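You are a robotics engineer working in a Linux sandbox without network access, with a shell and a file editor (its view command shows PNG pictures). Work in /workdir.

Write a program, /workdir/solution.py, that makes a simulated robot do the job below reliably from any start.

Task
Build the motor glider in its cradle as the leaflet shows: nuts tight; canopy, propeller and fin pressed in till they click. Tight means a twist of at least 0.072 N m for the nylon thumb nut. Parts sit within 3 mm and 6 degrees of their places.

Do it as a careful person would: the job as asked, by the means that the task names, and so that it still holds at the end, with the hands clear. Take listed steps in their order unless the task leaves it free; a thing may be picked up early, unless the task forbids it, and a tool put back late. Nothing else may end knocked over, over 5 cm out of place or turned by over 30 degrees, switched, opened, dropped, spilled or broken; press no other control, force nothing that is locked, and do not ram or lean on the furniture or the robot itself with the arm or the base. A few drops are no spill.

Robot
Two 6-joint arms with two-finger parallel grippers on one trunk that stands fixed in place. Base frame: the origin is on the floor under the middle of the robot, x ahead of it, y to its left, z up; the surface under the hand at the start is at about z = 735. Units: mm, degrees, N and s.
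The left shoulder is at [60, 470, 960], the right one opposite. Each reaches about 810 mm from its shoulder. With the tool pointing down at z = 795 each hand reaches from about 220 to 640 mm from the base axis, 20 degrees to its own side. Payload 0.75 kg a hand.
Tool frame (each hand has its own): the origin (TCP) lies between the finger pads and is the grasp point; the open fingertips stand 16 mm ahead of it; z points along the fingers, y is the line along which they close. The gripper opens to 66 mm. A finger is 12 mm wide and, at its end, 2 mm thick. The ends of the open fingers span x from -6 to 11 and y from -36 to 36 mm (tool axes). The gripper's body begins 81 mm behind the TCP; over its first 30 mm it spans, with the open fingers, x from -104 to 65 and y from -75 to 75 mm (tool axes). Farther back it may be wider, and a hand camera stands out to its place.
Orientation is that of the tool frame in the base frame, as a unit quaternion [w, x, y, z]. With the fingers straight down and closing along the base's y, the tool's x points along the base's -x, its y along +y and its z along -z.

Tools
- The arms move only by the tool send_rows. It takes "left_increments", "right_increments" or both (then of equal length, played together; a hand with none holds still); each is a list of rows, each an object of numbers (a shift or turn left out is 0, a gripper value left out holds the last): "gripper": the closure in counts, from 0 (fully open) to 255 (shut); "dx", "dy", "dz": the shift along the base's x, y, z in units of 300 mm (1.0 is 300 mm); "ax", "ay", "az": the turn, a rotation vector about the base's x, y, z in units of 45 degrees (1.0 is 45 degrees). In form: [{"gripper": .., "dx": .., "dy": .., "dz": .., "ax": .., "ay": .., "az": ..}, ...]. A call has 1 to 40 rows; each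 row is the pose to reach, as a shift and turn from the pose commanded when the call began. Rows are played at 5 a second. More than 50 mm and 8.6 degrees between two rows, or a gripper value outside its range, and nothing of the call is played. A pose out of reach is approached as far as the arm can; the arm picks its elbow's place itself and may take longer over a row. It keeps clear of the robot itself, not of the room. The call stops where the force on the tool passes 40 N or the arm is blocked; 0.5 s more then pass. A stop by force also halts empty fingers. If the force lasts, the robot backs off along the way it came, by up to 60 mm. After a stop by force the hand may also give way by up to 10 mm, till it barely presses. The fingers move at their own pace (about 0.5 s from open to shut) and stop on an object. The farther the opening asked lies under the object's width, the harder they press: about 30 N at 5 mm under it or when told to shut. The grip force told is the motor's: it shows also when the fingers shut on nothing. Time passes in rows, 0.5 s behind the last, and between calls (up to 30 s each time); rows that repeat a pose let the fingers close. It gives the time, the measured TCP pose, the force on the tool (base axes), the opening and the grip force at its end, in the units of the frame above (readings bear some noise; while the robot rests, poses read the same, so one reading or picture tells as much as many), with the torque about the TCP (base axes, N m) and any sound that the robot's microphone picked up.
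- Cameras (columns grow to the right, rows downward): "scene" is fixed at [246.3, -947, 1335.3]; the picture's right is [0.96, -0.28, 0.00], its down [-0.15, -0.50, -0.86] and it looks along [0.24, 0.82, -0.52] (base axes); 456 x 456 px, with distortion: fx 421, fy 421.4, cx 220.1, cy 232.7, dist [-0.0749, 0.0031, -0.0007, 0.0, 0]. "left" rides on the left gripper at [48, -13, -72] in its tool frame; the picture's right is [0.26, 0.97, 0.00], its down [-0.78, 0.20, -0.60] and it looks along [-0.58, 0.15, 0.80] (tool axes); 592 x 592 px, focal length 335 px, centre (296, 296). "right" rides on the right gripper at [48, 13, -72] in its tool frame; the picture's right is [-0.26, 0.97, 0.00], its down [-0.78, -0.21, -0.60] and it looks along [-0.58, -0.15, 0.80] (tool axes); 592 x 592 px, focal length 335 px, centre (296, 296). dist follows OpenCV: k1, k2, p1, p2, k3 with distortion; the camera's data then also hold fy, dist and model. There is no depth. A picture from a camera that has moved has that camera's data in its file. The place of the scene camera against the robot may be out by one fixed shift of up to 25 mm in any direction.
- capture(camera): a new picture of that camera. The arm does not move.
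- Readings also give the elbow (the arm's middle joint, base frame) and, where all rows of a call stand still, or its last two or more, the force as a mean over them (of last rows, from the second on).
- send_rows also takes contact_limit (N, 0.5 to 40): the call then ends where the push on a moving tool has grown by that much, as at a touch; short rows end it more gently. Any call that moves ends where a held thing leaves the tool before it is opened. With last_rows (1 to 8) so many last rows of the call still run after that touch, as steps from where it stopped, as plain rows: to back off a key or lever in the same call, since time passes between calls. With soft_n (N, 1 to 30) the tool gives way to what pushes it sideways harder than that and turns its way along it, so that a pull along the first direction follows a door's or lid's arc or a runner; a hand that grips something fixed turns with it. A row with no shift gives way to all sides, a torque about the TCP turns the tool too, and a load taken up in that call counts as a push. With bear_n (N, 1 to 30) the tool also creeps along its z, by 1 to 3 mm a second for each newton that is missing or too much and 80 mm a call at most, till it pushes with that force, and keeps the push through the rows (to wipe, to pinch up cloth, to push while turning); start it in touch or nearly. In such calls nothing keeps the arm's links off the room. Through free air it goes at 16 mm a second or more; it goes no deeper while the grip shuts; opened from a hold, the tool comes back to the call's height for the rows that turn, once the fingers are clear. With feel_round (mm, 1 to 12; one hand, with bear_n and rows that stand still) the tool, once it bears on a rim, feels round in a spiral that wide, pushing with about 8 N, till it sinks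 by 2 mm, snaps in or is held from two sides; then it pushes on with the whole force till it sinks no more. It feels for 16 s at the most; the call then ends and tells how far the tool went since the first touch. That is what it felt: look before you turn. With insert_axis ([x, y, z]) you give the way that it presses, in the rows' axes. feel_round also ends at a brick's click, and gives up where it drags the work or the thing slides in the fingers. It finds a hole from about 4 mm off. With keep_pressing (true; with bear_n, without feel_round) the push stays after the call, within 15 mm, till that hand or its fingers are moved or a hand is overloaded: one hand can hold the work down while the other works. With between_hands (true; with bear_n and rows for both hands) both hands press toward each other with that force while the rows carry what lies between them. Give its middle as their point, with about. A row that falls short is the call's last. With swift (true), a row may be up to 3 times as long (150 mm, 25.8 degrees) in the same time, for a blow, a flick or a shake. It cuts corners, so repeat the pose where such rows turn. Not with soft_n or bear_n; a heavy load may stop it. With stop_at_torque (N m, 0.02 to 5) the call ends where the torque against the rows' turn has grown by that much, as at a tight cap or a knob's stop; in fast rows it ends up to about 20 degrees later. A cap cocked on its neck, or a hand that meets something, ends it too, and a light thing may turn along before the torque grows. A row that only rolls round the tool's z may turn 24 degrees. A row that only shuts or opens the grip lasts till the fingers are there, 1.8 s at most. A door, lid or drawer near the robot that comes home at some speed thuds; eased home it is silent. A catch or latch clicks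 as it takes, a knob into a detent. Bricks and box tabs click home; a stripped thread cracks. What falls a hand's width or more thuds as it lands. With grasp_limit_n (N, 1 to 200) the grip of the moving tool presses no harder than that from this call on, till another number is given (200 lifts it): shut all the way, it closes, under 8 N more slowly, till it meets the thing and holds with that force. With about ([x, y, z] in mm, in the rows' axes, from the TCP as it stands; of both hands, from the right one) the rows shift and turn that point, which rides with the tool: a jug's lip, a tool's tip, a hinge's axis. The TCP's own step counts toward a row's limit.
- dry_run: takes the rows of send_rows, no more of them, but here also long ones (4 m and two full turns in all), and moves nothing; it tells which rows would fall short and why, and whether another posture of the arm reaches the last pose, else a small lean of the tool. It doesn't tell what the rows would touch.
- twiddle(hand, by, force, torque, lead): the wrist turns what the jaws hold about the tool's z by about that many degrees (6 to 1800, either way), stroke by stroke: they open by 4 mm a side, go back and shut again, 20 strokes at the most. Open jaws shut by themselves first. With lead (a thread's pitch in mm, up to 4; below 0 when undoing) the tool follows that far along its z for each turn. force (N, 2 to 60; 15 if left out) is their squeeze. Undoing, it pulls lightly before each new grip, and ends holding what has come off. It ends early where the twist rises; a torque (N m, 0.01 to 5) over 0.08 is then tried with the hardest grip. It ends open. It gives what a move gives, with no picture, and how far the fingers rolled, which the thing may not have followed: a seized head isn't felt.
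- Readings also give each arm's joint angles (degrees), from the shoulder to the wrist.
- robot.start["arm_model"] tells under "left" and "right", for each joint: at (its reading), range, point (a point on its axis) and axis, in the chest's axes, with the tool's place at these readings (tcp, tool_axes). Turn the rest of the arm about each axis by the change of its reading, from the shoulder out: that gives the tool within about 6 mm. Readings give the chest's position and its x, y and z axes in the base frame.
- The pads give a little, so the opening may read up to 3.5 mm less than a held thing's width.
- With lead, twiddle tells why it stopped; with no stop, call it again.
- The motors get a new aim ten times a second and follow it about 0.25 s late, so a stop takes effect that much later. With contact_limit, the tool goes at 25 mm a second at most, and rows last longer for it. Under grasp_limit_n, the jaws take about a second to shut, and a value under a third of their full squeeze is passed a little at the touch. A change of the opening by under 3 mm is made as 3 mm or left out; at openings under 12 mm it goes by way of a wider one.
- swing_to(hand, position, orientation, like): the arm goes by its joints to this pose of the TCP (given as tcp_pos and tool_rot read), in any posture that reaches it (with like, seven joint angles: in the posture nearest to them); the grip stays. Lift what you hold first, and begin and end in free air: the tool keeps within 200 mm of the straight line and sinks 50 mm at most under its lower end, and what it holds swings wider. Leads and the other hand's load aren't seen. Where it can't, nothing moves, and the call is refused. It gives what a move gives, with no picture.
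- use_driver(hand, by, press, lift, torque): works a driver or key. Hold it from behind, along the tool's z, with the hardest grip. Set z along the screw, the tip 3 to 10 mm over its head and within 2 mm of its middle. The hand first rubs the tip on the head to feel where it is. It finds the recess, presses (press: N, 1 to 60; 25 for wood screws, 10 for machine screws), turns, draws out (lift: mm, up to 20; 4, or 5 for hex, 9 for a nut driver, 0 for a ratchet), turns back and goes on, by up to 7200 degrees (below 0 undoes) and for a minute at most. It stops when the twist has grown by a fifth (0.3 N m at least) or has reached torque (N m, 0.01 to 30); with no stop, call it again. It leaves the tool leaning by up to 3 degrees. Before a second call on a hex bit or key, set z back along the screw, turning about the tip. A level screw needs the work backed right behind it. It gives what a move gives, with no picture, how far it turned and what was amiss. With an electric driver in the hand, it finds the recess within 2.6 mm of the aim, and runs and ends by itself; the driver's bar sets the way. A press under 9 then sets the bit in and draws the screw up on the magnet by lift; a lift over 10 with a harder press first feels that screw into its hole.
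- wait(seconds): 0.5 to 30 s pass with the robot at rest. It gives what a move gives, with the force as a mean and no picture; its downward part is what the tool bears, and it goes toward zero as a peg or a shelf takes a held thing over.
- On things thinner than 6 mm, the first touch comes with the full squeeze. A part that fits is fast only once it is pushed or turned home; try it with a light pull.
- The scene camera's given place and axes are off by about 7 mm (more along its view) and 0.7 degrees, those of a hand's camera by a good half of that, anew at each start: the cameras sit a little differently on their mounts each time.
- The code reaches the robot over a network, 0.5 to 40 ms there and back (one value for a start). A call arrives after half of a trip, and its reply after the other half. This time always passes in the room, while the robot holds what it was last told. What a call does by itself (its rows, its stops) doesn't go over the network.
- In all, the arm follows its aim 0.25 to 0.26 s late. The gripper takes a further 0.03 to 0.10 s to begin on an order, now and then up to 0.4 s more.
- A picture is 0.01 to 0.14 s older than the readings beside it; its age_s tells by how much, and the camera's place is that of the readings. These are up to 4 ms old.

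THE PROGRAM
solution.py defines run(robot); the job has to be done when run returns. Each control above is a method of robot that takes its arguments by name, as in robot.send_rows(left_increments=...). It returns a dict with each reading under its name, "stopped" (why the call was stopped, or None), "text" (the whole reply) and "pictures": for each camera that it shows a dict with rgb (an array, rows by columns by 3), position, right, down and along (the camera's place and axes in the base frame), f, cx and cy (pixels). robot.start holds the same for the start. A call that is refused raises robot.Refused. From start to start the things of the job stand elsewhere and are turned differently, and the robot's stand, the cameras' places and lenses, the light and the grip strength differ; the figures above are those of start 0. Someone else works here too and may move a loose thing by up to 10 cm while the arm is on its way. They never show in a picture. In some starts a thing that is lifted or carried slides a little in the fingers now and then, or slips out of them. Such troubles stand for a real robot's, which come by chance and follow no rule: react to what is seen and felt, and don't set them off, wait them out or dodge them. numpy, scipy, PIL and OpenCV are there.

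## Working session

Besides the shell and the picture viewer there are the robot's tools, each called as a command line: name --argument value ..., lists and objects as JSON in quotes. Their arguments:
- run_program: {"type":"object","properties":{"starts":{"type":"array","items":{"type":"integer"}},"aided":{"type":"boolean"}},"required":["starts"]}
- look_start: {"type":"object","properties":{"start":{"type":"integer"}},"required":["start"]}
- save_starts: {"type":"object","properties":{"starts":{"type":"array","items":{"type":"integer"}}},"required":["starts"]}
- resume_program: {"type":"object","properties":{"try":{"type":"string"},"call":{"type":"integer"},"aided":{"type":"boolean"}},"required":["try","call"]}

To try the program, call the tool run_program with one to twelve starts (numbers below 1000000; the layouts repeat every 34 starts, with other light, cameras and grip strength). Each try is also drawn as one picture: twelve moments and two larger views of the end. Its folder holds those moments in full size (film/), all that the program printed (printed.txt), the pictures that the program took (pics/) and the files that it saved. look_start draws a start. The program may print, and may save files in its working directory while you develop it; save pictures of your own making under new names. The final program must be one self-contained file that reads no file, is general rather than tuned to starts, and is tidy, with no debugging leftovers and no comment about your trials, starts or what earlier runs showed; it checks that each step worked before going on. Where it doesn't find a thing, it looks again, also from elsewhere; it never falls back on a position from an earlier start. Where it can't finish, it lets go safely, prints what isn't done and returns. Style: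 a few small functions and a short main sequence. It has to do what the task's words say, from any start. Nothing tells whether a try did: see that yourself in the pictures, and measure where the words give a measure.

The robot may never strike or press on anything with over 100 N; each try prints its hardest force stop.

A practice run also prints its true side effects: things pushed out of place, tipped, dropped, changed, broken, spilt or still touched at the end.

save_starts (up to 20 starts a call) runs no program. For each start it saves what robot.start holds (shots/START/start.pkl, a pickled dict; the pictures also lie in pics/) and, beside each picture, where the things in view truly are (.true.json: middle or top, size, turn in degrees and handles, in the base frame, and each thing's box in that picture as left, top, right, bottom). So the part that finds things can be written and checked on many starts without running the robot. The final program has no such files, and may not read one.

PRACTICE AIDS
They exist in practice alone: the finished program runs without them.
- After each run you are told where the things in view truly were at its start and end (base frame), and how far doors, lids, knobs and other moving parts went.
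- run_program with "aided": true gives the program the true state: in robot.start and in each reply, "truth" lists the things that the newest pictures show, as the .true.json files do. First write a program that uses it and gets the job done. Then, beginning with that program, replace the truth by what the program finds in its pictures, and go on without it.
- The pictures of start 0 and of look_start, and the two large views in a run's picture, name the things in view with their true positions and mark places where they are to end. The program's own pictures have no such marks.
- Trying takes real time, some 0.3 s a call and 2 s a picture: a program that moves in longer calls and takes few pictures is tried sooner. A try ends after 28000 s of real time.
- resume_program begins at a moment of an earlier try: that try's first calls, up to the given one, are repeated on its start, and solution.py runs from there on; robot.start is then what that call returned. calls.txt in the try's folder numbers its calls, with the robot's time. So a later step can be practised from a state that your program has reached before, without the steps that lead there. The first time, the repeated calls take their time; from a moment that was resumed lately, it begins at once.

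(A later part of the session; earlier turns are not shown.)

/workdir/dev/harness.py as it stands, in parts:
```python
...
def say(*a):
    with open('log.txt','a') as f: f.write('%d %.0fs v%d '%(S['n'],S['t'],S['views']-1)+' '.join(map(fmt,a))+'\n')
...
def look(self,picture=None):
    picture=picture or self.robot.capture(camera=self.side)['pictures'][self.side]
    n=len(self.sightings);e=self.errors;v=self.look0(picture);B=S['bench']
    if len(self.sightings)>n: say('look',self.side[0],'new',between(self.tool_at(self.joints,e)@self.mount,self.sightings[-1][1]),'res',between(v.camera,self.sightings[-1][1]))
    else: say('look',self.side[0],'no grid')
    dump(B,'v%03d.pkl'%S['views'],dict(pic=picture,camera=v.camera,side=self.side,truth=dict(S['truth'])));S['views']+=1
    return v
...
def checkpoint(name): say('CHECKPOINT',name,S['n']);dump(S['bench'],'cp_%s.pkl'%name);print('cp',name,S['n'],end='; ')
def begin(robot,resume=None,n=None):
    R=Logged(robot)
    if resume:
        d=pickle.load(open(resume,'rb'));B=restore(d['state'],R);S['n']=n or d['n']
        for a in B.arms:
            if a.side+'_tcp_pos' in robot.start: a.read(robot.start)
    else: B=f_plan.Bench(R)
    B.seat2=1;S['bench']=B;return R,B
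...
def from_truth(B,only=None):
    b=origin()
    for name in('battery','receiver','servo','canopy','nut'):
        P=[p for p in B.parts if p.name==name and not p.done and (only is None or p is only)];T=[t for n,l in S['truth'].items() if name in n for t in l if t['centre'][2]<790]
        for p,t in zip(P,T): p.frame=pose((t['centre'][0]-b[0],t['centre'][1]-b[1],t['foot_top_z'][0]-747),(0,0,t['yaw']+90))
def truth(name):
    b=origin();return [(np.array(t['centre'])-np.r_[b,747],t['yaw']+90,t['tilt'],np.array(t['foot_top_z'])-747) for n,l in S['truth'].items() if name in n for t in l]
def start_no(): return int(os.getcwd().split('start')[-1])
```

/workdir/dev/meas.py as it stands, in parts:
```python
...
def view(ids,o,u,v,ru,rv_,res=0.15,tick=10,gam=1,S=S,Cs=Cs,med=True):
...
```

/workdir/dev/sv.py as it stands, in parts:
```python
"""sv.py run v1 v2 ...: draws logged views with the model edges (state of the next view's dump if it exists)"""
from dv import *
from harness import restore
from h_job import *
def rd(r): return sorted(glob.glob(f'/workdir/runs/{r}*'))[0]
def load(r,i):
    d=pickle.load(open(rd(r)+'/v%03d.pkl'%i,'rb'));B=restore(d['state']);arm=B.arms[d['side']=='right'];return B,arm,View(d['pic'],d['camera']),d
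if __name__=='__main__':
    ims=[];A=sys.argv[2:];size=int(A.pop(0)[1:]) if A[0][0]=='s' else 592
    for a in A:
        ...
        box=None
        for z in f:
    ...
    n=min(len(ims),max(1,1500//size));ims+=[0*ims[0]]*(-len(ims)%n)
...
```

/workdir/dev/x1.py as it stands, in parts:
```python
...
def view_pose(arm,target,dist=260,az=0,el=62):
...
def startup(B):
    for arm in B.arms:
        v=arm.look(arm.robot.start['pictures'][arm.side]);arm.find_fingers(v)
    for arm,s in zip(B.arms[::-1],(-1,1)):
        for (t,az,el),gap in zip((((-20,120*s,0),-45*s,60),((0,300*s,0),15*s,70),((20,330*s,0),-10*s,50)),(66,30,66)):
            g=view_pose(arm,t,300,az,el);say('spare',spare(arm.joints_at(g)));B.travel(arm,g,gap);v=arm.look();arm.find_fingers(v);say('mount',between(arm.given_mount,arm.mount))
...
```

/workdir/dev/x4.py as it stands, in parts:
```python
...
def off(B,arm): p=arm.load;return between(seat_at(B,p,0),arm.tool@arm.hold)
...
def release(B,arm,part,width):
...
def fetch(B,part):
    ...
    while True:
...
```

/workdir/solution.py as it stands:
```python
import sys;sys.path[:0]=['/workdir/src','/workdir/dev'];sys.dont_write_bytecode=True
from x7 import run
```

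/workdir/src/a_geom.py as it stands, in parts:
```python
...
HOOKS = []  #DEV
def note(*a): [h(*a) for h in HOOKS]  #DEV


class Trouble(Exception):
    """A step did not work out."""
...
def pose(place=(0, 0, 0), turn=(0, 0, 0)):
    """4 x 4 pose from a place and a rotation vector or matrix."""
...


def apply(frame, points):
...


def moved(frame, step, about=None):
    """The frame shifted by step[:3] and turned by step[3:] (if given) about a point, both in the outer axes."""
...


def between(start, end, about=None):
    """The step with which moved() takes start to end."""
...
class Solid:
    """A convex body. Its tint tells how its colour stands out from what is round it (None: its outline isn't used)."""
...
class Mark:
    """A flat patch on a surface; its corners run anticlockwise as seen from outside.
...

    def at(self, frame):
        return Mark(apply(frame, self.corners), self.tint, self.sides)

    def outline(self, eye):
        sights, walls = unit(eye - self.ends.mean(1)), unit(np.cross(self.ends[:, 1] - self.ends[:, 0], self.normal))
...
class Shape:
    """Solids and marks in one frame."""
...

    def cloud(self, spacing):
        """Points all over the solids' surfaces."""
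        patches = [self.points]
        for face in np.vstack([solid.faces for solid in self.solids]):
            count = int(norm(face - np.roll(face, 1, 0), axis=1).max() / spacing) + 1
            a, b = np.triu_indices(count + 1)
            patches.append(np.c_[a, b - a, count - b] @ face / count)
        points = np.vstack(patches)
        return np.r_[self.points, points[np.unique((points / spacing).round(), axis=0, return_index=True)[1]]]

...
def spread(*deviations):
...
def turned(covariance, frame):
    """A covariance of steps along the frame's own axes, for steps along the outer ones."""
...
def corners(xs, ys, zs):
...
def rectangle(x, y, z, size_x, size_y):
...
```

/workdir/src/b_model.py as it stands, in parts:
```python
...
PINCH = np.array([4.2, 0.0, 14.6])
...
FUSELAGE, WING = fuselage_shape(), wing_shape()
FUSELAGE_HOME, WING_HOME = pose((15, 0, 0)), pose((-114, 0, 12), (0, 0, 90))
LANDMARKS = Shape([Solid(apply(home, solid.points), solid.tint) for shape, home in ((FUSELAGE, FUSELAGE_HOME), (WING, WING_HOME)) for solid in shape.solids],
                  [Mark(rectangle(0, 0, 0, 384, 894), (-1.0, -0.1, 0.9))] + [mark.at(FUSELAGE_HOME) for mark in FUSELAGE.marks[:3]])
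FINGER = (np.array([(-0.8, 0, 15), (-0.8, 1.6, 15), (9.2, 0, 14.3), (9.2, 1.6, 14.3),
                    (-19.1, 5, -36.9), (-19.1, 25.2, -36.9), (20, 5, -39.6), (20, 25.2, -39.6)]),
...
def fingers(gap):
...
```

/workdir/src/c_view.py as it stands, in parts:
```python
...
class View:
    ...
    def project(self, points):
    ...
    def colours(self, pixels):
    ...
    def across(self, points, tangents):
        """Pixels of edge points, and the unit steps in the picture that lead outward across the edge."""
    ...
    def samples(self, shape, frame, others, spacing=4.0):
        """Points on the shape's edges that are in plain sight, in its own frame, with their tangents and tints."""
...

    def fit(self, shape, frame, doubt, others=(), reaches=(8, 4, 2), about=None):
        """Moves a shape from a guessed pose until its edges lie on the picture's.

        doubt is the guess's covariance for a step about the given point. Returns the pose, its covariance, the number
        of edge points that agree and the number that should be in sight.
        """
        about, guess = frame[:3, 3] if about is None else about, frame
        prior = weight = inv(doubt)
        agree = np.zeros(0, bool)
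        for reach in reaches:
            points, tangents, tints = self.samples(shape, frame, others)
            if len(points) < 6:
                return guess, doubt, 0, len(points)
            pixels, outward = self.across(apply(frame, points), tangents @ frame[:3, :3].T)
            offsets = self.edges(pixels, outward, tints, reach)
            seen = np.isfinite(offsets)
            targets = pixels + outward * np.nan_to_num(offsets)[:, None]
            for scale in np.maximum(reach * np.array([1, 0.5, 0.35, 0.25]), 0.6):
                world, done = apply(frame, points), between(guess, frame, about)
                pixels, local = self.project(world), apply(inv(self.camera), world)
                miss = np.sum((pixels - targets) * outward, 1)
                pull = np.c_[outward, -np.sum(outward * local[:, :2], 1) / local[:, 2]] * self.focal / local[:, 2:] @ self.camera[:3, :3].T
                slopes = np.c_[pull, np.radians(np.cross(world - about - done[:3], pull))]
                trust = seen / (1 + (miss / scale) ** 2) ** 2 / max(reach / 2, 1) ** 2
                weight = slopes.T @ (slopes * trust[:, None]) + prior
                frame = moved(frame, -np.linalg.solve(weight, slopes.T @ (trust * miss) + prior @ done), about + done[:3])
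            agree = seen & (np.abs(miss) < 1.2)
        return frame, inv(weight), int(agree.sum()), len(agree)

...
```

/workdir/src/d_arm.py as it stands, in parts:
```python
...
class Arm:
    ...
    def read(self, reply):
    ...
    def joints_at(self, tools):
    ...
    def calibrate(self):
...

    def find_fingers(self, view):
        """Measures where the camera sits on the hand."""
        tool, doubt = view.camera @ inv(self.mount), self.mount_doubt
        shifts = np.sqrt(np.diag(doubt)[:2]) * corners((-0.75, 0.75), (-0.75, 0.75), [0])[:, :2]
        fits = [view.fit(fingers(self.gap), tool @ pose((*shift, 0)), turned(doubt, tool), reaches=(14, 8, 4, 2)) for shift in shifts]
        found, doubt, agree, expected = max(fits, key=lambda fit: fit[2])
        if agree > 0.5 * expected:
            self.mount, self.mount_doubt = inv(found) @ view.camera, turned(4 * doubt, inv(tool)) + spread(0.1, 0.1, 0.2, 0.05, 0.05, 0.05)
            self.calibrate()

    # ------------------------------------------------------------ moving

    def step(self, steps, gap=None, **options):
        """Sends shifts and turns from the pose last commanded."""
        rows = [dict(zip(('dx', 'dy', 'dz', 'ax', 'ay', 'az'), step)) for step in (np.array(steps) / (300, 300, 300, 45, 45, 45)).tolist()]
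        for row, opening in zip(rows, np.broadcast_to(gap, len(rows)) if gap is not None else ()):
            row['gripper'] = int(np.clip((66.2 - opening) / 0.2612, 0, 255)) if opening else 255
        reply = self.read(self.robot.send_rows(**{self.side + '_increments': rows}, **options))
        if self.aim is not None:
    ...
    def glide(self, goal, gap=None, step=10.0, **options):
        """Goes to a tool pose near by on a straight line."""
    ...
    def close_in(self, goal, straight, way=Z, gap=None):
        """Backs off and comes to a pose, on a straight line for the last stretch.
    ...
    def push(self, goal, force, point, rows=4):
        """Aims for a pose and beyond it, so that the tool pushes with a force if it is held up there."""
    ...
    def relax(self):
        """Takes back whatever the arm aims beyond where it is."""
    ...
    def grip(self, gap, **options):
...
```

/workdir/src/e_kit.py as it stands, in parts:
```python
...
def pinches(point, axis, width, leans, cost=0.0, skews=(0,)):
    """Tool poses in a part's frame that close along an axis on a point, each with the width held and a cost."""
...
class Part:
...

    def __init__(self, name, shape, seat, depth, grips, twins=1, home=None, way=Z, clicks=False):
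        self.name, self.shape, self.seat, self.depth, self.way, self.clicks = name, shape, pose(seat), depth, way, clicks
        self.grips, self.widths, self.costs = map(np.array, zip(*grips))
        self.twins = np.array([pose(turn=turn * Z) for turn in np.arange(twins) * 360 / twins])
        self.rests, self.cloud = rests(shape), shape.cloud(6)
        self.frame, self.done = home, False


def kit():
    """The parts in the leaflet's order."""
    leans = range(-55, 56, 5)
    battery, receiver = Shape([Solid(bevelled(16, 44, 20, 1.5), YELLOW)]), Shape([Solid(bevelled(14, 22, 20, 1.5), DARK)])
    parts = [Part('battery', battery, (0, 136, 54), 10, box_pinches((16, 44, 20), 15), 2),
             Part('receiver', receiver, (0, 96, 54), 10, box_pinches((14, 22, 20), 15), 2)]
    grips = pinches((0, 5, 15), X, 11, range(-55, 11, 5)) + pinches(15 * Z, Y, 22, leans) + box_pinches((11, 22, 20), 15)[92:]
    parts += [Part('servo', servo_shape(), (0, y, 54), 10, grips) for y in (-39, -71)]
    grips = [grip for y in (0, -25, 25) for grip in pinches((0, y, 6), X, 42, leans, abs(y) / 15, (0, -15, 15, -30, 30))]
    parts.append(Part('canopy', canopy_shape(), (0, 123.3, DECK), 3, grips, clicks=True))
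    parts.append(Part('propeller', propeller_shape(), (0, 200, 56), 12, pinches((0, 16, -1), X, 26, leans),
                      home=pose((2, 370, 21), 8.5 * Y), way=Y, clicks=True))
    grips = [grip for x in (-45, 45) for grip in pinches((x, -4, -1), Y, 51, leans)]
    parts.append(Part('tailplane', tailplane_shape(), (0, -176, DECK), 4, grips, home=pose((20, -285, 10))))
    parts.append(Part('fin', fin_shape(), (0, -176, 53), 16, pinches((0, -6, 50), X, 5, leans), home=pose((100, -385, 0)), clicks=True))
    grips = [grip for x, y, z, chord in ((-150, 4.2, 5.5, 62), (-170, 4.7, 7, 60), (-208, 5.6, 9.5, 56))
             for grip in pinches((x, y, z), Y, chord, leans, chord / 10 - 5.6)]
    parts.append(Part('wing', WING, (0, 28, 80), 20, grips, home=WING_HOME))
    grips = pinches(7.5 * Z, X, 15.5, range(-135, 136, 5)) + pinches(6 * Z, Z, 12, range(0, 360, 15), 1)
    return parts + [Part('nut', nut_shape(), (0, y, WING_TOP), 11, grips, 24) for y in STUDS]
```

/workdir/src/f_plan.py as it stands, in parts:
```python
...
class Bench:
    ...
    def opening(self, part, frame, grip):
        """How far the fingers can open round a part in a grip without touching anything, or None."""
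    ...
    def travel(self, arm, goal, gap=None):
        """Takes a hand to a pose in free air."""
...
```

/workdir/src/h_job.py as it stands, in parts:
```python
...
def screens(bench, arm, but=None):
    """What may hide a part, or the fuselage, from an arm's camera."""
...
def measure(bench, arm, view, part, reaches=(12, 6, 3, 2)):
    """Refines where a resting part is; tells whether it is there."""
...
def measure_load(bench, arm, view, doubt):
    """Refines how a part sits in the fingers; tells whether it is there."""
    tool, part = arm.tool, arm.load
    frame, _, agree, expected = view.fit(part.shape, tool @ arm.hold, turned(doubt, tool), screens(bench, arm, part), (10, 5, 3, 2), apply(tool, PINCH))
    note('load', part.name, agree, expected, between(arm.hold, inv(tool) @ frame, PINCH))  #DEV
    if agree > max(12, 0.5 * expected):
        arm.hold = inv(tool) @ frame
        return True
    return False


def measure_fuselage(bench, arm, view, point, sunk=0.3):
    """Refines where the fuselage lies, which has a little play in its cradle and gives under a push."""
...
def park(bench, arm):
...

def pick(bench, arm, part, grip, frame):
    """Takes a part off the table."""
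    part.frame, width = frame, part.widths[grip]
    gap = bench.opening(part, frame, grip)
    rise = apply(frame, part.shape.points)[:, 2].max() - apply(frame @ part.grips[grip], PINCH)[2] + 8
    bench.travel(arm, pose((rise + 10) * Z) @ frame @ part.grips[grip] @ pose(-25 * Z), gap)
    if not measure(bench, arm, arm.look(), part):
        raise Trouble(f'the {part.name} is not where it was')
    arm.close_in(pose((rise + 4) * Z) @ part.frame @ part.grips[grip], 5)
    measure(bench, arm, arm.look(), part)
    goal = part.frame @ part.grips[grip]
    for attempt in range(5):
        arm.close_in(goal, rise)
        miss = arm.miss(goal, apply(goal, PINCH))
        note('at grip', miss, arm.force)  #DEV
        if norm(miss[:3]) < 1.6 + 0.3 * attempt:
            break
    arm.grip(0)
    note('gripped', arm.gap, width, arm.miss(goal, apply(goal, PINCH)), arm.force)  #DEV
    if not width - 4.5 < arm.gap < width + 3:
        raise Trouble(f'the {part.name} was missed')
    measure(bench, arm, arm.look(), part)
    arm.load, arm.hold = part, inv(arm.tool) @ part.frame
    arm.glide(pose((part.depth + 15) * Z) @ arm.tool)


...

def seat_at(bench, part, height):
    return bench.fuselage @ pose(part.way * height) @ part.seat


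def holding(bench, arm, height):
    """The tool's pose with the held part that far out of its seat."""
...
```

```bash
cd /workdir; dev/lg 025
```

```text
12 v7 CHECKPOINT seen 12
16 v8 fit 109 118 [-0.2 0.59 -0. 0. 0. 0.03]
19 v9 fit 109 130 [-0.06 1.07 -0. -0. 0. 2.01]
19 v9 == -208 1 visual edge 33.19 probe [-210.27 33.9 8.59] 10.39
24 v10 fit 113 125 [ 0.12 0.78 -0. -0. 0. 2.08]
27 v11 fit 104 131 [ 0.19 0.83 -0. 0.01 0.01 0.94]
27 v11 == -208 -1 visual edge -21.91 probe [-208.65 -22.68 7.22] 10.39
32 v12 fit 139 150 [-0.12 0.58 -0. 0.01 0.01 0.86]
35 v13 fit 113 116 [-0.15 0.15 -0. 0.01 0.01 3.07]
35 v13 == -160 1 visual edge 34.91 probe [-163.18 36.15 5.04] 7.22
40 v14 fit 136 151 [-0.32 1.28 -0. 0.03 0.01 3.17]
43 v15 fit 98 103 [-0.28 0.48 -0. 0.02 0.01 1.84]
43 v15 == -160 -1 visual edge -25.98 probe [-159.82 -26.89 3.76] 7.22
47 v16 fit 150 150 [-0.06 0.62 -0. 0.02 0.03 1.55]
50 v17 fit 95 95 [-0.42 0.63 -0. 0.03 0.03 -2.77]
50 v17 == -90 -1 visual edge -31.92 probe [-89.75 -33.53 -3.39] 2.59
55 v18 fit 169 169 [ 0.05 1.67 -0.01 0.03 0.01 -2.83]
58 v19 fit 113 113 [-0.17 2.39 -0. 0.03 0.01 1.63]
58 v19 == -90 1 visual edge 37.43 probe [-92.63 39.33 -0.33] 2.59
63 v20 fit 191 191 [ 0.13 3.83 -0.02 0.07 0.02 2.45]
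66 v20 at [-0.4 1.08 6.57 0.17 -0.22 -0.18] [-3.6 -5.8 9.1]
67 v21 fit 128 146 [ 0.56 3.99 -1.6 0.67 0.54 2.45]
69 v21 gap 31.50
70 v22 fit 71 136 [0.17 2.77 2.82 0.6 5.51 1.95]
72 v22 look r no grid
72 v23 31.10 [(([-112., -2., 39.]), 92.0, 23, ([ 8., 69.]))]
```

```bash
cd /workdir; python dev/sv.py 025 s500 20:n 21 22:n
```

```text
(no output)
```

View /workdir/pics/m.png

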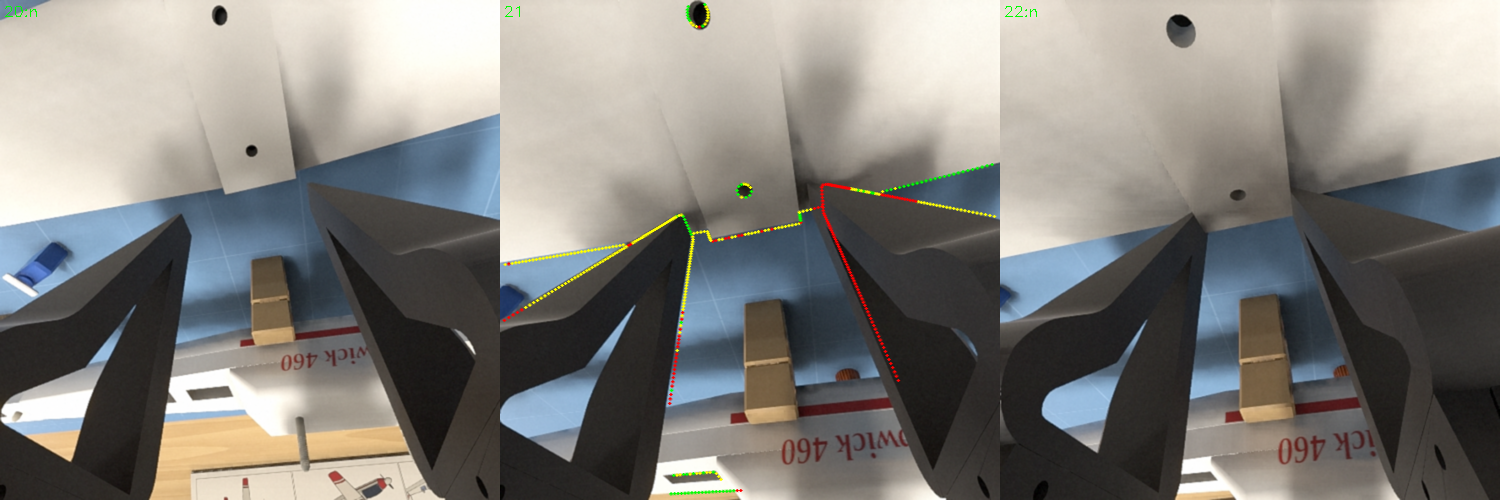

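```bash
cd /workdir; grep mount runs/025*/log.txt runs/022_start1?/log.txt | cut -c1-130 | tail -18; python dev/sv.py 025 s370 20:260 5:300 6:200 7:320
```

```text
runs/025_start6/log.txt:2 4s v2 mount [ 1.38 -3.09 5.32 -0.62 0.15 -1.93]
runs/025_start6/log.txt:4 7s v3 mount [ 1.38 -3.09 5.32 -0.62 0.15 -1.93]
runs/025_start6/log.txt:6 9s v4 mount [ 1.38 -3.19 5.33 -0.67 0.14 -1.97]
runs/025_start6/log.txt:8 11s v5 mount [3.4 6.4 4.06 0.35 0.08 1.79]
runs/025_start6/log.txt:10 14s v6 mount [3.4 6.4 4.06 0.35 0.08 1.79]
runs/025_start6/log.txt:12 16s v7 mount [3.42 6.44 4.02 0.4 0.05 1.78]
runs/022_start11/log.txt:2 4s v2 mount [-0.18 0.33 -1.41 0. 0.42 0.3 ]
runs/022_start11/log.txt:4 8s v3 mount [-0.36 0.2 -1.27 -0.07 0.46 0.36]
runs/022_start11/log.txt:6 10s v4 mount [-0.15 0.24 -1.36 -0.05 0.38 0.29]
runs/022_start11/log.txt:8 12s v5 mount [-3.65 3.76 0.25 -0.34 0.01 -0.2 ]
runs/022_start11/log.txt:10 15s v6 mount [-3.76 3.84 0.1 -0.28 0.11 -0.24]
runs/022_start11/log.txt:12 17s v7 mount [-3.66 3.78 0.18 -0.31 0.02 -0.22]
runs/022_start12/log.txt:2 6s v2 mount [-6.62 -4.7 7.01 -0.47 -0.06 -0.96]
runs/022_start12/log.txt:4 9s v3 mount [-6.62 -4.7 7.01 -0.47 -0.06 -0.96]
runs/022_start12/log.txt:6 12s v4 mount [-6.61 -4.76 7.01 -0.5 -0.06 -0.97]
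runs/022_start12/log.txt:8 14s v5 mount [-0.31 -1.02 0.16 0.11 -0.4 0.02]
runs/022_start12/log.txt:10 17s v6 mount [-0.31 -0.94 -0.22 0.2 -0.32 -0.01]
runs/022_start12/log.txt:12 19s v7 mount [-0.25 -0.89 0.11 0.2 -0.44 0.05]
```

View /workdir/pics/m.png

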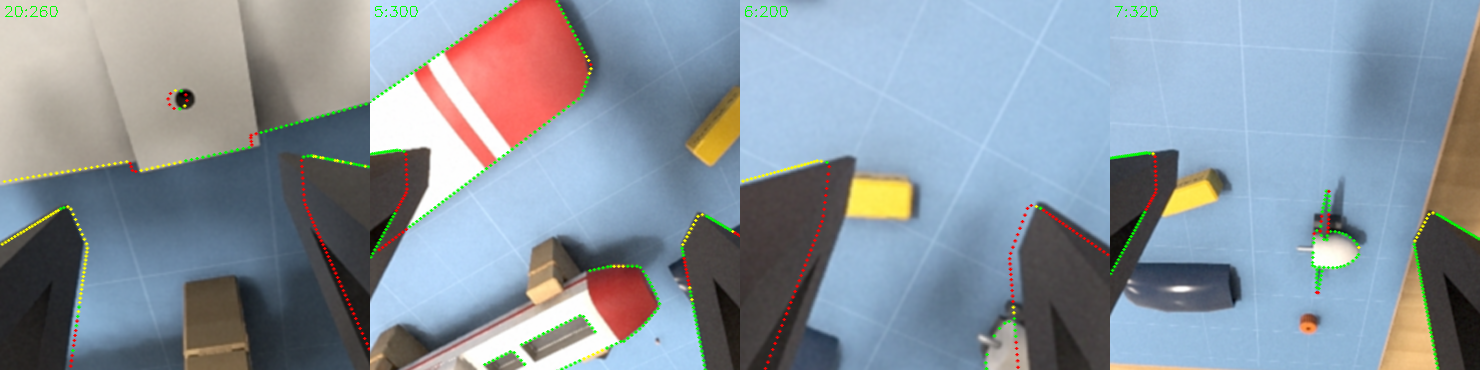

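```bash
cd /workdir; python - <<'E'
s=open('src/d_arm.py').read()
a=s.index("    def find_fingers(self, view):");b=s.index("    # ------------------------------------------------------------ moving")
s=s[:a]+'''    def find_fingers(self, view):
        """Measures where the camera sits on the hand; tells whether the fingers stood out well enough for that."""
        tool, shape, doubt = view.camera @ inv(self.mount), fingers(self.gap), self.mount_doubt
        shifts = corners(*np.outer(np.sqrt(np.diag(doubt)[:3]), np.linspace(-1.5, 1.5, 9)))
        guess = tool @ pose(shifts[view.contrasts(shape, tool, shifts).argmax()] * (doubt[0, 0] > 4))
        found, doubt, agree, expected = view.fit(shape, guess, turned(doubt, tool), reaches=(6, 4, 2))
        note('fingers', agree, expected, between(self.given_mount, inv(found) @ view.camera))  #DEV
        if agree > 0.75 * expected:
            self.mount, self.mount_doubt = inv(found) @ view.camera, turned(4 * doubt, inv(tool)) + spread(0.1, 0.1, 0.2, 0.05, 0.05, 0.05)
            self.calibrate()
        return agree > 0.75 * expected

'''+s[b:]
open('src/d_arm.py','w').write(s)
s=open('src/c_view.py').read()
s=s.replace('''    def fit(self, shape''','''    def contrasts(self, shape, frame, shifts):
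        """How well the shape's outline stands out with the shape shifted along its own axes by each of these."""
        points, tangents, tints = self.samples(shape, frame, ())
        _, outward = self.across(apply(frame, points), tangents @ frame[:3, :3].T)
        pixels = self.project(apply(frame, points + shifts[:, None]))
        inner, outer = [np.log(self.colours(pixels + side * outward) + 12) for side in (-4, 4)]
        return np.clip(np.sum((inner - outer) * tints, 2), 0, 0.5).mean(1)

    def fit(self, shape''')
open('src/c_view.py','w').write(s)
E
cat > dev/t8.py <<'E'
from sv import *
import a_geom;a_geom.HOOKS[:]=[lambda *a:print('%d/%d'%a[1:3],a[3].round(1),end=' | ')]
for r in ('022_start11','022_start12','022_start2','022_start7','025','009'):
  for ids in ((1,2,3,4),(0,5,6,7)):
    for i in ids:
        B,arm,v,d=load(r,i);arm.mount,arm.mount_doubt,arm.sightings=arm.given_mount,spread(4,4,4,.4,.4,.4),[];arm.find_fingers(v)
    print()
E
python dev/t8.py | sed 's/  */ /g'
```

```text
235/240 [-0.1 0.2 -1.4 -0.1 0.4 0.3] | 239/240 [-0.2 0.3 -1.4 -0. 0.4 0.3] | 226/227 [-0.5 0.3 -1. -0.1 0.4 0.4] | 237/240 [-0.1 0.2 -1.3 -0.1 0.3 0.3] | 
252/253 [-3.6 3.9 0.3 -0.3 0. -0.1] | 250/253 [-3.7 3.8 0.2 -0.3 0. -0.2] | 223/238 [-3.8 3.9 0.1 -0.2 0.1 -0.2] | 251/253 [-3.6 3.8 0.2 -0.3 0. -0.2] | 
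242/244 [-4.6 0.3 -0.7 0.1 0. 0.3] | 238/244 [-4.7 0.3 -0.7 0.1 0. 0.3] | 220/222 [-4.6 0.5 -1.3 0. 0.1 0.4] | 242/244 [-4.6 0.3 -0.7 0. 0. 0.3] | 
239/244 [-0.4 -1. 0.1 0.1 -0.3 0. ] | 244/244 [-0.3 -1.1 0.2 0.1 -0.4 0. ] | 221/231 [-0.3 -1.1 -0.4 0.2 -0.3 -0.1] | 240/244 [-0.3 -1. 0.2 0.1 -0.4 0. ] | 
230/231 [-0.7 -0.5 -4. -0.4 -0.1 0.2] | 227/232 [-0.6 -0.5 -4. -0.4 -0.1 0.2] | 237/252 [-2.9 -3.9 3.2 -0.8 -0.1 -1. ] | 230/231 [-0.7 -0.5 -4. -0.4 -0.1 0.2] | 
227/230 [ 2. 4.5 -4.6 0.4 0.1 -0.4] | 229/230 [ 2. 4.5 -4.6 0.3 0.1 -0.4] | 194/212 [ 2. 4.4 -4.9 0.4 0.2 -0.5] | 230/230 [ 2. 4.4 -4.6 0.4 0. -0.4] | 
242/247 [-3.7 -3.6 -0.1 0.4 -0.2 0.2] | 245/247 [-3.7 -3.4 -0.1 0.4 -0.2 0.2] | 229/230 [-3.8 -3.5 -0.2 0.4 -0.1 0.3] | 247/247 [-3.7 -3.5 -0.1 0.4 -0.2 0.2] | 
253/261 [-4.4 -0.9 5. -0.1 -0.3 -0.4] | 248/261 [-4.3 -0.9 5. -0.2 -0.3 -0.3] | 251/262 [-4.5 -0.9 4.8 -0.1 -0.2 -0.4] | 261/261 [-4.3 -0.9 5. -0.1 -0.3 -0.4] | 
231/236 [ 3.3 2.6 -1.8 0.1 0.2 -0.2] | 232/236 [ 3.3 2.7 -1.8 0.1 0.2 -0.2] | 235/255 [ 1.2 -0.6 4.6 -0.2 0.1 -1.5] | 236/236 [ 3.3 2.7 -1.8 0.1 0.2 -0.2] | 
223/232 [ 5.4 0.3 -3.3 -0.4 0.2 -0.2] | 221/233 [ 5.5 0.5 -3.3 -0.4 0.2 -0. ] | 202/217 [ 5.1 0.4 -3.2 -0.3 0.3 -0.2] | 230/232 [ 5.5 0.4 -3.3 -0.4 0.1 -0.1] | 
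240/242 [-2.8 -4.4 -1.6 0.3 -0.2 0.1] | 241/242 [-2.8 -4.4 -1.6 0.4 -0.2 0.1] | 222/226 [-2.8 -4.4 -1.6 0.3 -0.1 0.2] | 242/242 [-2.8 -4.4 -1.6 0.3 -0.2 0.1] | 
221/238 [-1.1 -1.5 -2. -0.1 -0.2 -0.7] | 238/238 [-1.1 -1.5 -2. -0.1 -0.1 -0.7] | 217/220 [-1.2 -1.4 -2.3 -0. -0. -0.7] | 236/238 [-1.1 -1.5 -2. -0.1 -0.2 -0.7] | 
```

```bash
cd /workdir; python - <<'E'
s=open('src/a_geom.py').read()
s=s.replace("return Mark(apply(frame, self.corners), self.tint, self.sides)","return Mark(apply(frame, self.corners), self.tint, self.sides, self.wall)")
s=s.replace('''    def cloud(self, spacing):''','''    def at(self, frame):
        return Shape([Solid(apply(frame, solid.points), solid.tint) for solid in self.solids], [mark.at(frame) for mark in self.marks])

    def cloud(self, spacing):''')
open('src/a_geom.py','w').write(s)
s=open('src/b_model.py').read()
a=s.index("LANDMARKS =");b=s.index("FINGER = (")
s=s[:a]+'''LANDMARKS = Shape(FUSELAGE.at(FUSELAGE_HOME).solids + WING.at(WING_HOME).solids,
                  [Mark(rectangle(0, 0, 0, 384, 894), (-1.0, -0.1, 0.9))] + FUSELAGE.at(FUSELAGE_HOME).marks[:3])
'''+s[b:]
open('src/b_model.py','w').write(s)
s=open('src/d_arm.py').read()
s=s.replace("agree > 0.75 * expected","agree > 0.85 * expected")
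open('src/d_arm.py','w').write(s)
E
cat > dev/t8.py <<'E'
from sv import *
for i in (1,2,4):
    B,arm,v,d=load('023',i);p=B.parts[6];print('gap',arm.gap,arm.gap/51)
    for k in np.arange(.6,1.01,.04):
        sh=p.shape.at(np.diag([1,k,1,1]));fr=p.frame;f,_,a,e=v.fit(sh,fr,spread(4,4,.3,.5,1,4),screens(B,arm,p),(20,12,6,3,2));
        if a>.7*e: print('  %.2f'%k,a,e,between(p.frame,f),apply(inv(f)@arm.tool,PINCH))
E
python dev/t8.py
```

```text
gap 44.8 0.8784313725490196
  0.92 287 318 [ 1.15 -0.68 -0.38  1.17 -0.03 -0.43] [-46.47  -3.77  -1.7 ]
gap 38.6 0.7568627450980392
  0.80 244 297 [ 1.39 -1.53 -0.37  0.8  -0.02 -0.48] [-46.63  -3.36  -1.83]
gap 33.3 0.6529411764705881
  0.72 201 279 [ 1.03 -7.94  0.15 -0.5  -0.41 -1.35] [-46.89  -3.9   -1.78]
```

```bash
cd /workdir; python - <<'E'
s=open('src/h_job.py').read()
a=s.index("def pick(");b=s.index("def seat_at(")
s=s[:a]+'''def rehearse(arm, goal, straight, way=Z):
    """Practises an approach short of its end, until the hand arrives on the mark."""
    for attempt in range(4):
        arm.close_in(goal, straight, way)
        miss = arm.miss(goal, apply(goal, PINCH))
        note('rehearsed', miss)  #DEV
        if norm(miss[:3]) < 2.5:
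            break


def pick(bench, arm, part, grip, frame):
    """Takes a part off the table."""
    part.frame, width = frame, part.widths[grip]
    gap = bench.opening(part, frame, grip)
    pinch = apply(frame @ part.grips[grip], PINCH)
    near = apply(frame, part.cloud)
    rise = near[norm((near - pinch)[:, :2], axis=1) < 45, 2].max() - pinch[2] + 6
    bench.travel(arm, pose((rise + 10) * Z) @ frame @ part.grips[grip] @ pose(-25 * Z), gap)
    if not measure(bench, arm, arm.look(), part):
        raise Trouble(f'the {part.name} is not where it was')
    rehearse(arm, pose((rise + 2) * Z) @ part.frame @ part.grips[grip], rise)
    measure(bench, arm, arm.look(), part)
    goal = part.frame @ part.grips[grip]
    for attempt in range(5):
        arm.close_in(goal, rise)
        miss = arm.miss(goal, apply(goal, PINCH))
        note('at grip', miss, arm.force)  #DEV
        if norm(miss[:3]) < 1.6 + 0.3 * attempt:
            break
    arm.grip(0, grasp_limit_n=part.squeeze)
    arm.step([np.zeros(6)] * 3)
    note('gripped', arm.gap, width, arm.miss(goal, apply(goal, PINCH)), arm.force)  #DEV
    if not width - (4.5 if part.squeeze > 50 else 22) < arm.gap < width + 3:
        raise Trouble(f'the {part.name} was missed')
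    arm.load, arm.hold, arm.width = part, inv(arm.tool) @ part.frame, width
    measure_load(bench, arm, arm.look(), spread(2, 2, 1, 1, 1, 3))
    arm.glide(pose((part.depth + 15) * Z) @ arm.tool)


def hover(bench, arm, part, frame):
    """Brings a held part in front of its seat."""
    part.seat = inv(bench.fuselage) @ frame
    bench.travel(arm, pose(15 * Z) @ holding(bench, arm, part.depth + 15))
    for height in (12, 6):
        view = arm.look()
        measure_load(bench, arm, view, spread(0.7, 0.3, 0.7, 0.3, 1, 0.3))
        measure_fuselage(bench, arm, view, seat_at(bench, part, part.depth)[:3, 3])
        arm.close_in(holding(bench, arm, part.depth + height), 12, part.way)
        note('hover', between(seat_at(bench, part, part.depth + height), arm.tool @ arm.hold))  #DEV


'''+s[b:]
s=s.replace('''    tool, part = arm.tool, arm.load
    frame, _, agree, expected = view.fit(part.shape,''','''    tool, part = arm.tool, arm.load
    shape = part.shape.at(np.diag([1, (arm.gap + 2) / arm.width, 1, 1])) if part.squeeze < 50 else part.shape
    frame, _, agree, expected = view.fit(shape,''')
open('src/h_job.py','w').write(s)
s=open('src/e_kit.py').read()
s=s.replace("way=Z, clicks=False):","way=Z, clicks=False, squeeze=200):").replace("self.frame, self.done = home, False","self.frame, self.done, self.squeeze = home, False, squeeze")
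s=s.replace("home=pose((20, -285, 10))))","home=pose((20, -285, 10)), squeeze=4))").replace("home=WING_HOME))","home=WING_HOME, squeeze=8))")
open('src/e_kit.py','w').write(s)
E
cat > dev/x6.py <<'E'
from x4 import *
def pecks(B,arm,part,n=12,inn=7,stop=True,look=3):
    D=part.depth;block=0
    for k in range(n):
        arm.close_in(holding(B,arm,D-inn+block),12+block*0,part.way);m=off(B,arm);block=m[:3]@part.way-D+inn;say('peck',m[:3]-D*part.way,m[3:],arm.force)
        if block<1.5 and stop or k%look==look-1:
            v=arm.look();measure_load(B,arm,v,spread(.5,.3,.5,.3,2,.3));measure_fuselage(B,arm,v,seat_at(B,part,D)[:3,3],2);say('now',off(B,arm))
        if block<1.5 and stop: return True
def run(robot):
    R,B=begin(robot);startup(B);checkpoint('seen');from_truth(B);k=start_no()
    for i in {7:(0,1,4),11:(6,7),12:(8,)}[k]:
        part=B.parts[i];arm,grip=fetch(B,part)
        if i==8: o=B.arms[0];B.travel(o,view_pose(o,(15,40,90),170,-40,55),66);o.look();arm.look();return
        if i in(4,6): return
        if not pecks(B,arm,part): return
        r=arm.push(holding(B,arm,0),-1*part.way,seat_at(B,part,0)[:3,3]);say('push',off(B,arm),arm.force)
        arm.relax();release(B,arm,part,part.widths[grip])
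E
sed -i 's/from x[0-9]* import/from x6 import/' solution.py; sed -i 's/for (t,az,el),gap in zip/for (t,az,el),gap in zip/; s/;say(.mount.,between(arm.given_mount,arm.mount))//' dev/x1.py; sed -i "s/(spare|mount)/(spare|mount|fingers)/" dev/lg
```

```text
(no output)
```

run_program --starts '[7,11,12]' --aided true

```text
start 7: the program ran to its end; ended at 156 s after 83 calls; force stops 0; side effects: gl canopy is still touched; gl canopy does not stay where it was left; picture: runs/026_start7/film.png
truly, at the start (base frame, mm): slim battery middle [469.0, 41.0, 757.0], turned -103.0 degrees; glider receiver middle [564.0, 410.0, 757.0], turned 140.0 degrees; tail servo middle [399.0, -322.0, 760.0], turned 123.0 degrees; tail servo middle [420.0, -411.0, 760.0], turned -13.0 degrees; glider wing middle [390.0, -20.0, 769.0], turned 0.0 degrees; glider tailplane middle [525.0, -304.0, 759.0], turned -90.0 degrees; glider canopy middle [571.0, 259.0, 759.0], turned -141.0 degrees; nylon thumb nut middle [662.0, 352.0, 753.0], turned 113.0 degrees; nylon thumb nut middle [593.0, -69.0, 753.0], turned -76.0 degrees; glider fin middle [605.0, -408.0, 789.0], turned -90.0 degrees; glider propeller middle [507.0, 361.0, 768.0], turned -180.0 degrees; glider fuselage middle [520.0, -24.0, 815.0], turned -90.0 degrees; blue project board middle [505.0, -20.0, 771.0], turned -90.0 degrees
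truly, at the end (base frame, mm): slim battery middle [520.0, 117.0, 811.0], turned -90.0 degrees; tail servo middle [399.0, -322.0, 760.0], turned 123.0 degrees; tail servo middle [420.0, -411.0, 760.0], turned -13.0 degrees; glider wing middle [390.0, -20.0, 769.0], turned 0.0 degrees; glider tailplane middle [525.0, -305.0, 759.0], turned -90.0 degrees; glider canopy middle [519.0, 103.0, 831.0], turned -90.0 degrees; nylon thumb nut middle [662.0, 352.0, 753.0], turned 113.0 degrees; nylon thumb nut middle [593.0, -69.0, 753.0], turned -76.0 degrees; glider fin middle [605.0, -408.0, 789.0], turned -90.0 degrees; glider propeller middle [507.0, 360.0, 768.0], turned -180.0 degrees; glider fuselage middle [520.0, -23.0, 815.0], turned -90.0 degrees; blue project board middle [505.0, -20.0, 771.0], turned -90.0 degrees; glider leaflet middle [964.0, 5.0, 868.0], turned -88.0 degrees
cp seen 12; cp over0 31; cp over1 57; cp over4 83;

start 11: the program ran to its end; ended at 47 s after 29 calls; force stops 0; side effects: gl tail is still touched; gl tail does not stay where it was left; picture: runs/026_start11/film.png
truly, at the start (base frame, mm): slim battery middle [466.0, 348.0, 757.0], turned 122.0 degrees; glider receiver middle [643.0, 236.0, 757.0], turned 51.0 degrees; tail servo middle [459.0, -469.0, 760.0], turned -128.0 degrees; tail servo middle [438.0, -335.0, 760.0], turned -105.0 degrees; glider wing middle [440.0, -20.0, 769.0], turned 0.0 degrees; glider tailplane middle [575.0, -304.0, 759.0], turned -90.0 degrees; glider canopy middle [749.0, 373.0, 759.0], turned -164.0 degrees; nylon thumb nut middle [656.0, 285.0, 753.0], turned 54.0 degrees; nylon thumb nut middle [725.0, -430.0, 753.0], turned 57.0 degrees; glider fin middle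 [655.0, -408.0, 789.0], turned -90.0 degrees; glider propeller middle [557.0, 361.0, 768.0], turned -180.0 degrees; glider fuselage middle [570.0, -24.0, 815.0], turned -90.0 degrees; blue project board middle [555.0, -20.0, 771.0], turned -90.0 degrees
truly, at the end (base frame, mm): slim battery middle [466.0, 348.0, 757.0], turned 122.0 degrees; glider receiver middle [643.0, 236.0, 757.0], turned 51.0 degrees; tail servo middle [459.0, -469.0, 760.0], turned -128.0 degrees; tail servo middle [438.0, -335.0, 760.0], turned -105.0 degrees; glider wing middle [440.0, -20.0, 769.0], turned 0.0 degrees; glider tailplane middle [568.0, -196.0, 823.0], turned -91.0 degrees; glider canopy middle [749.0, 373.0, 759.0], turned -164.0 degrees; nylon thumb nut middle [656.0, 285.0, 753.0], turned 54.0 degrees; nylon thumb nut middle [725.0, -430.0, 753.0], turned 57.0 degrees; glider fin middle [655.0, -408.0, 789.0], turned -90.0 degrees; glider propeller middle [557.0, 361.0, 768.0], turned -180.0 degrees; blue project board middle [555.0, -20.0, 771.0], turned -90.0 degrees; glider fuselage middle [570.0, -24.0, 815.0], turned -90.0 degrees; racing drone middle [508.0, 781.0, 963.0], turned -2.0 degrees
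cp seen 12; cp over6 29;

start 12: the program crashed; ended at 54 s after 26 calls; force stops 0; side effects: none; picture: runs/026_start12/film.png
truly, at the start (base frame, mm): slim battery middle [570.0, 227.0, 757.0], turned 99.0 degrees; glider receiver middle [644.0, 411.0, 757.0], turned -14.0 degrees; tail servo middle [519.0, -136.0, 760.0], turned -105.0 degrees; tail servo middle [473.0, -438.0, 760.0], turned -106.0 degrees; glider wing middle [440.0, -20.0, 769.0], turned 0.0 degrees; glider tailplane middle [575.0, -304.0, 759.0], turned -90.0 degrees; glider canopy middle [651.0, 158.0, 759.0], turned 92.0 degrees; nylon thumb nut middle [703.0, 398.0, 753.0], turned 34.0 degrees; glider fin middle [655.0, -408.0, 789.0], turned -90.0 degrees; glider propeller middle [557.0, 361.0, 768.0], turned -180.0 degrees; glider fuselage middle [570.0, -24.0, 815.0], turned -90.0 degrees; blue project board middle [555.0, -20.0, 771.0], turned -90.0 degrees
truly, at the end (base frame, mm): slim battery middle [570.0, 227.0, 757.0], turned 99.0 degrees; glider receiver middle [644.0, 411.0, 757.0], turned -14.0 degrees; tail servo middle [519.0, -136.0, 760.0], turned -105.0 degrees; tail servo middle [637.0, -355.0, 760.0], turned -62.0 degrees; glider wing middle [484.0, -191.0, 770.0], turned -153.0 degrees; glider tailplane middle [575.0, -304.0, 760.0], turned -90.0 degrees; glider canopy middle [651.0, 158.0, 759.0], turned 92.0 degrees; nylon thumb nut middle [703.0, 398.0, 753.0], turned 34.0 degrees; glider fin middle [655.0, -408.0, 789.0], turned -90.0 degrees; glider propeller middle [557.0, 361.0, 768.0], turned -180.0 degrees; glider fuselage middle [570.0, -23.0, 815.0], turned -90.0 degrees; blue project board middle [555.0, -20.0,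 771.0], turned -90.0 degrees; carbon arm middle [299.0, 684.0, 952.0], turned 3.0 degrees; racing drone middle [508.0, 781.0, 963.0], turned -2.0 degrees
cp seen 12; Traceback (most recent call last):
  File "<frozen runpy>", line 203, in _run_module_as_main
  File "<frozen runpy>", line 88, in _run_code
  File "/workdir/dev/x6.py", line 12, in run
    part=B.parts[i];arm,grip=fetch(B,part)
                             ~~~~~^^^^^^^^
  File "/workdir/dev/x4.py", line 24, in fetch
    pick(B,arm,part,grip,a);hover(B,arm,part,b);checkpoint('over%d'%B.parts.index(part));return arm,grip
                            ~~~~~^^^^^^^^^^^^^^
  File "/workdir/src/h_job.py", line 94, in hover
    bench.travel(arm, pose(15 * Z) @ holding(bench, arm, part.depth + 15))
    ~~~~~~~~~~~~^^^^^^^^^^^^^^^^^^^^^^^^^^^^^^^^^^^^^^^^^^^^^^^^^^^^^^^^^^
  File "/workdir/src/f_plan.py", line 129, in travel
    arm.follow(self.route(arm, joints, arm.gap if gap is None else max(gap, arm.gap)), gap)
    ~~~~~~~~~~^^^^^^^^^^^^^^^^^^^^^^^^^^^^^^^^^^^^^^^^^^^^^^^^^^^^^^^^^^^^^^^^^^^^^^^^^^^^^
  File "/workdir/src/d_arm.py", line 180, in follow
    raise Trouble(stopped)
a_geom.Trouble: stopped in row 18 (right hand): the held thing left the tool; the commanded pose is now the measured one
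```

```bash
cd /workdir; dev/lg 026_start7 | grep -vE " (measure|load|fuselage) "; dev/lg 026_start11 12; dev/lg 026_start12 15
```

```text
12 v7 CHECKPOINT seen 12
12 v7 plan battery left 65 True lean 10.00 [-39.55 49.25 57.01 6.82 69.21 140.38]
17 v8 rehearsed [ 3.27 -1.99 3.75 -0.22 -0.5 -0.41]
18 v8 rehearsed [ 0.09 -0.02 -0.7 -0.11 -0.03 0.18]
20 v9 at grip [ 1.65 -1.52 0.79 0.03 -0.03 0.25] [-1.5 1.6 1. ]
21 v9 at grip [-0.7 0.67 -2.06 0.17 0.07 0.14] [-2.5 2.6 0.4]
22 v9 at grip [ 0.02 0.34 -0.13 0.19 -0.05 -0.2 ] [-2.5 2.6 0.5]
24 v9 gripped 42.90 44.00 [ 0.34 -0.63 0.06 -0.16 -0.13 -0.23] [-1.1 0.6 2.5]
29 v11 hover [ 4.61 -1.04 4.44 -0.19 -0.7 0.01]
31 v12 hover [ 2.47 -1.24 0.45 0.01 -0.35 0.27]
31 v12 CHECKPOINT over0 31
32 v12 peck [-1.56 -0.35 -8.34] [ 0.08 -0.01 -0.4 ] [ 0.5 0.8 -0.1]
33 v13 now [-3.12 0.84 1.82 0.34 0.42 -0.56]
34 v13 push [-0.38 -1.46 -0.45 0.44 0.23 -0.3 ] [-3.6 2.2 2.8]
38 v14 ended [ 0.61 -1.21 -0.97 0.5 0.22 -0.53] truth [(([ 15., 135., 64.]), 0.0, 0, ([54., 74.]))]
38 v14 plan receiver left 26 True lean 10.39 [ -36.75 58.91 38.23 -8.24 79.88 -123.09]
44 v15 rehearsed [ 0.32 3. 0.24 0.27 -0.19 0.58]
45 v15 rehearsed [-0.71 -0.32 0.16 -0.03 0.16 0.04]
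47 v16 at grip [ 1.23 -2.16 0.25 0.07 -0.31 -0.12] [-1.5 0.3 0.8]
48 v16 at grip [-0.43 0.2 -0.26 0.07 0.07 0.22] [-2.5 0.2 0.9]
50 v16 gripped 12.90 14.00 [-0.23 -0. -0.06 0.07 0.07 0.22] [-1.3 -0.9 0.4]
55 v18 hover [ 4.75 -0.11 6.14 -0.56 -1.02 0.27]
57 v19 hover [ 0.19 -1.65 -0.6 0.01 -0.18 -0.02]
57 v19 CHECKPOINT over1 57
58 v19 peck [-0.36 1.25 -7.68] [ 0.12 0.04 -0.03] [ 1.3 -0.2 1.1]
59 v20 now [-0.69 2.51 1.92 0.17 0.32 -0.11]
60 v20 push [-0.56 0.12 -1.01 0.18 0.29 -0.01] [-2.1 2.5 1.4]
64 v21 ended [ 0. -1.16 -1.43 0.26 0.36 0.13] truth [(([15., 96., 64.]), 180.0, 0, ([54., 74.]))]
64 v21 plan canopy left 100 True lean 5.07 [-36.89 59.35 36.42 -4.01 84.52 55.82]
69 v22 rehearsed [ 5.66 2.03 5.41 -0.27 -0.79 0.2 ]
70 v22 rehearsed [ 0.75 -0.19 0.94 -0.03 -0.09 0.18]
72 v23 at grip [-1.13 -1. -2.88 0.34 0.27 -0.39] [-1.8 1.3 0.5]
73 v23 at grip [ 2.06 -0.01 2.19 -0.04 -0.33 0.11] [-0.2 0. 1.2]
74 v23 at grip [-0.1 0.29 -0.28 -0. -0.08 0.11] [-0.6 -0.5 0.9]
76 v23 gripped 42.00 42.00 [-0. -0.01 -1.48 -0. -0.08 0.11] [0.5 0.4 4.4]
80 v24 look l no grid
81 v25 hover [ 3.72 2.68 20.59 -0.81 -1.85 0.47]
83 v26 hover [ 1.59 1.12 -1.49 -0. -0.25 0.08]
83 v26 CHECKPOINT over4 83
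18 v9 measure tailplane 351 352 [ 0.05 0.07 -0.08 -0.02 0.04 0.01]
19 v9 at grip [-1.79 1.39 -1.51 -0.1 0.36 0.19] [-2. -0.3 0.7]
20 v9 at grip [ 0.19 -1.36 0.81 0.23 0.12 -0.16] [-3.7 -1.1 0.3]
22 v9 gripped 45.10 51.00 [ 1.05 -1.26 0.61 0.22 -0.11 -0.04] [-0.6 0.1 1.2]
23 v10 load tailplane 282 317 [-2.15 -1.74 0.61 -1.96 -0.19 0.07]
26 v11 load tailplane 204 316 [-0.03 -0.1 0.04 -0.18 -0.26 -0.18]
26 v11 fuselage 7 7 [ 0.1 0.12 0.01 0. 0. -0.01]
27 v11 hover [ 1.33 4.6 10.26 0.64 -0.84 -0. ]
28 v12 load tailplane 210 315 [ 0.01 -0.05 0.01 -0.13 0. 0.02]
28 v12 fuselage 0 0 [0. 0. 0. 0. 0. 0.]
29 v12 hover [-2.21 -0.05 -1.17 0.23 0.08 -0.03]
29 v12 CHECKPOINT over6 29
0 v0 look r no grid
2 v1 look r no grid
12 v7 CHECKPOINT seen 12
12 v7 plan wing right 115 True lean 0.00 [ 58.8 51.72 47.58 -0.89 80.34 -118.92]
15 v8 measure wing 118 127 [ 0.03 -0.34 -0.01 0.13 -0.01 -0.01]
16 v8 rehearsed [ 3.16 2.75 3.12 0.03 -0.14 -0.18]
17 v8 rehearsed [ 0.97 1.17 1.71 0.18 -0.47 -0.19]
18 v9 measure wing 127 140 [ 0.03 -0.07 0.01 -0.03 0. 0.02]
19 v9 at grip [ 0.46 0.54 -1.48 -0.27 0.36 -0.07] [-1.7 0.1 0.5]
20 v9 at grip [ 0.25 0.9 1.34 0.05 0.03 -0.07] [-0.4 0.3 1.3]
22 v9 gripped 46.70 56.00 [0.33 0.86 0.45 0.22 0.03 0.26] [-0.8 0.2 2.1]
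23 v10 load wing 109 121 [-0.26 -1.01 2.84 -0.19 -0.23 0.41]
26 v10 !! stopped in row 18 (right hand): the held thing left the tool; the commanded pose is now the measured one {}
```

```bash
cd /workdir; cat > dev/x7.py <<'E'
from x6 import *
def run(robot):
    R,B=begin(robot,'/workdir/runs/026_start12/cp_seen.pkl');from_truth(B);arm=B.arms[0];p=B.parts[8];park(B,B.arms[1])
    def see(w=0.):
        v=arm.look();f,_,a,e=v.fit(p.shape,p.frame,spread(2+w,2+w,w+.1,w/3+.1,w+.1,1),screens(B,arm,p),(16,8,4,2),apply(p.frame,(0,38,7)));say('fit',a,e,between(WING_HOME,f,apply(WING_HOME,(0,38,7))));p.frame=f;return v
    for lean,deep in ((-40,3.5),(-40,2.)):
        G=[g for g,_,_ in pinches((0,0,0),X,32,[lean]) if g[2,0]>0][0];G=pose(np.array([0,40,9])+deep*G[:3,2])@G;say('G',G[:3,2],arm.joints_at(p.frame@G))
        B.travel(arm,pose(40*Z)@p.frame@G,42);see();rehearse(arm,pose(12*Z)@p.frame@G,10);see()
        for k in range(4):
            arm.close_in(p.frame@G,10);m=between(p.frame@G,arm.tool);say('at',m,m[:3]@(p.frame@G)[:3,2],arm.force)
            if norm(m[:3])<1.3: break
        arm.grip(0);say('gap',arm.gap);see(1);hold=inv(arm.tool)@p.frame
        for h in (25,40):
            arm.glide(pose(h*Z)@arm.tool);p.frame=arm.tool@hold;see(3);say('in hand',between(hold,inv(arm.tool)@p.frame,PINCH),arm.gap,truth('wing'))
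        if deep==3.5:
            T=arm.tool;arm.glide(moved(T,np.r_[0,0,40,0,0,15]));arm.glide(T);p.frame=arm.tool@hold;see(3);say('in hand',between(hold,inv(arm.tool)@p.frame,PINCH),arm.gap,truth('wing'))
        hold=inv(arm.tool)@p.frame;arm.glide(WING_HOME@inv(hold));arm.grip(42);p.frame=WING_HOME;arm.glide(pose(30*Z)@arm.tool)
E
sed -i 's/from x[0-9]* import/from x7 import/' solution.py
```

```text
(no output)
```

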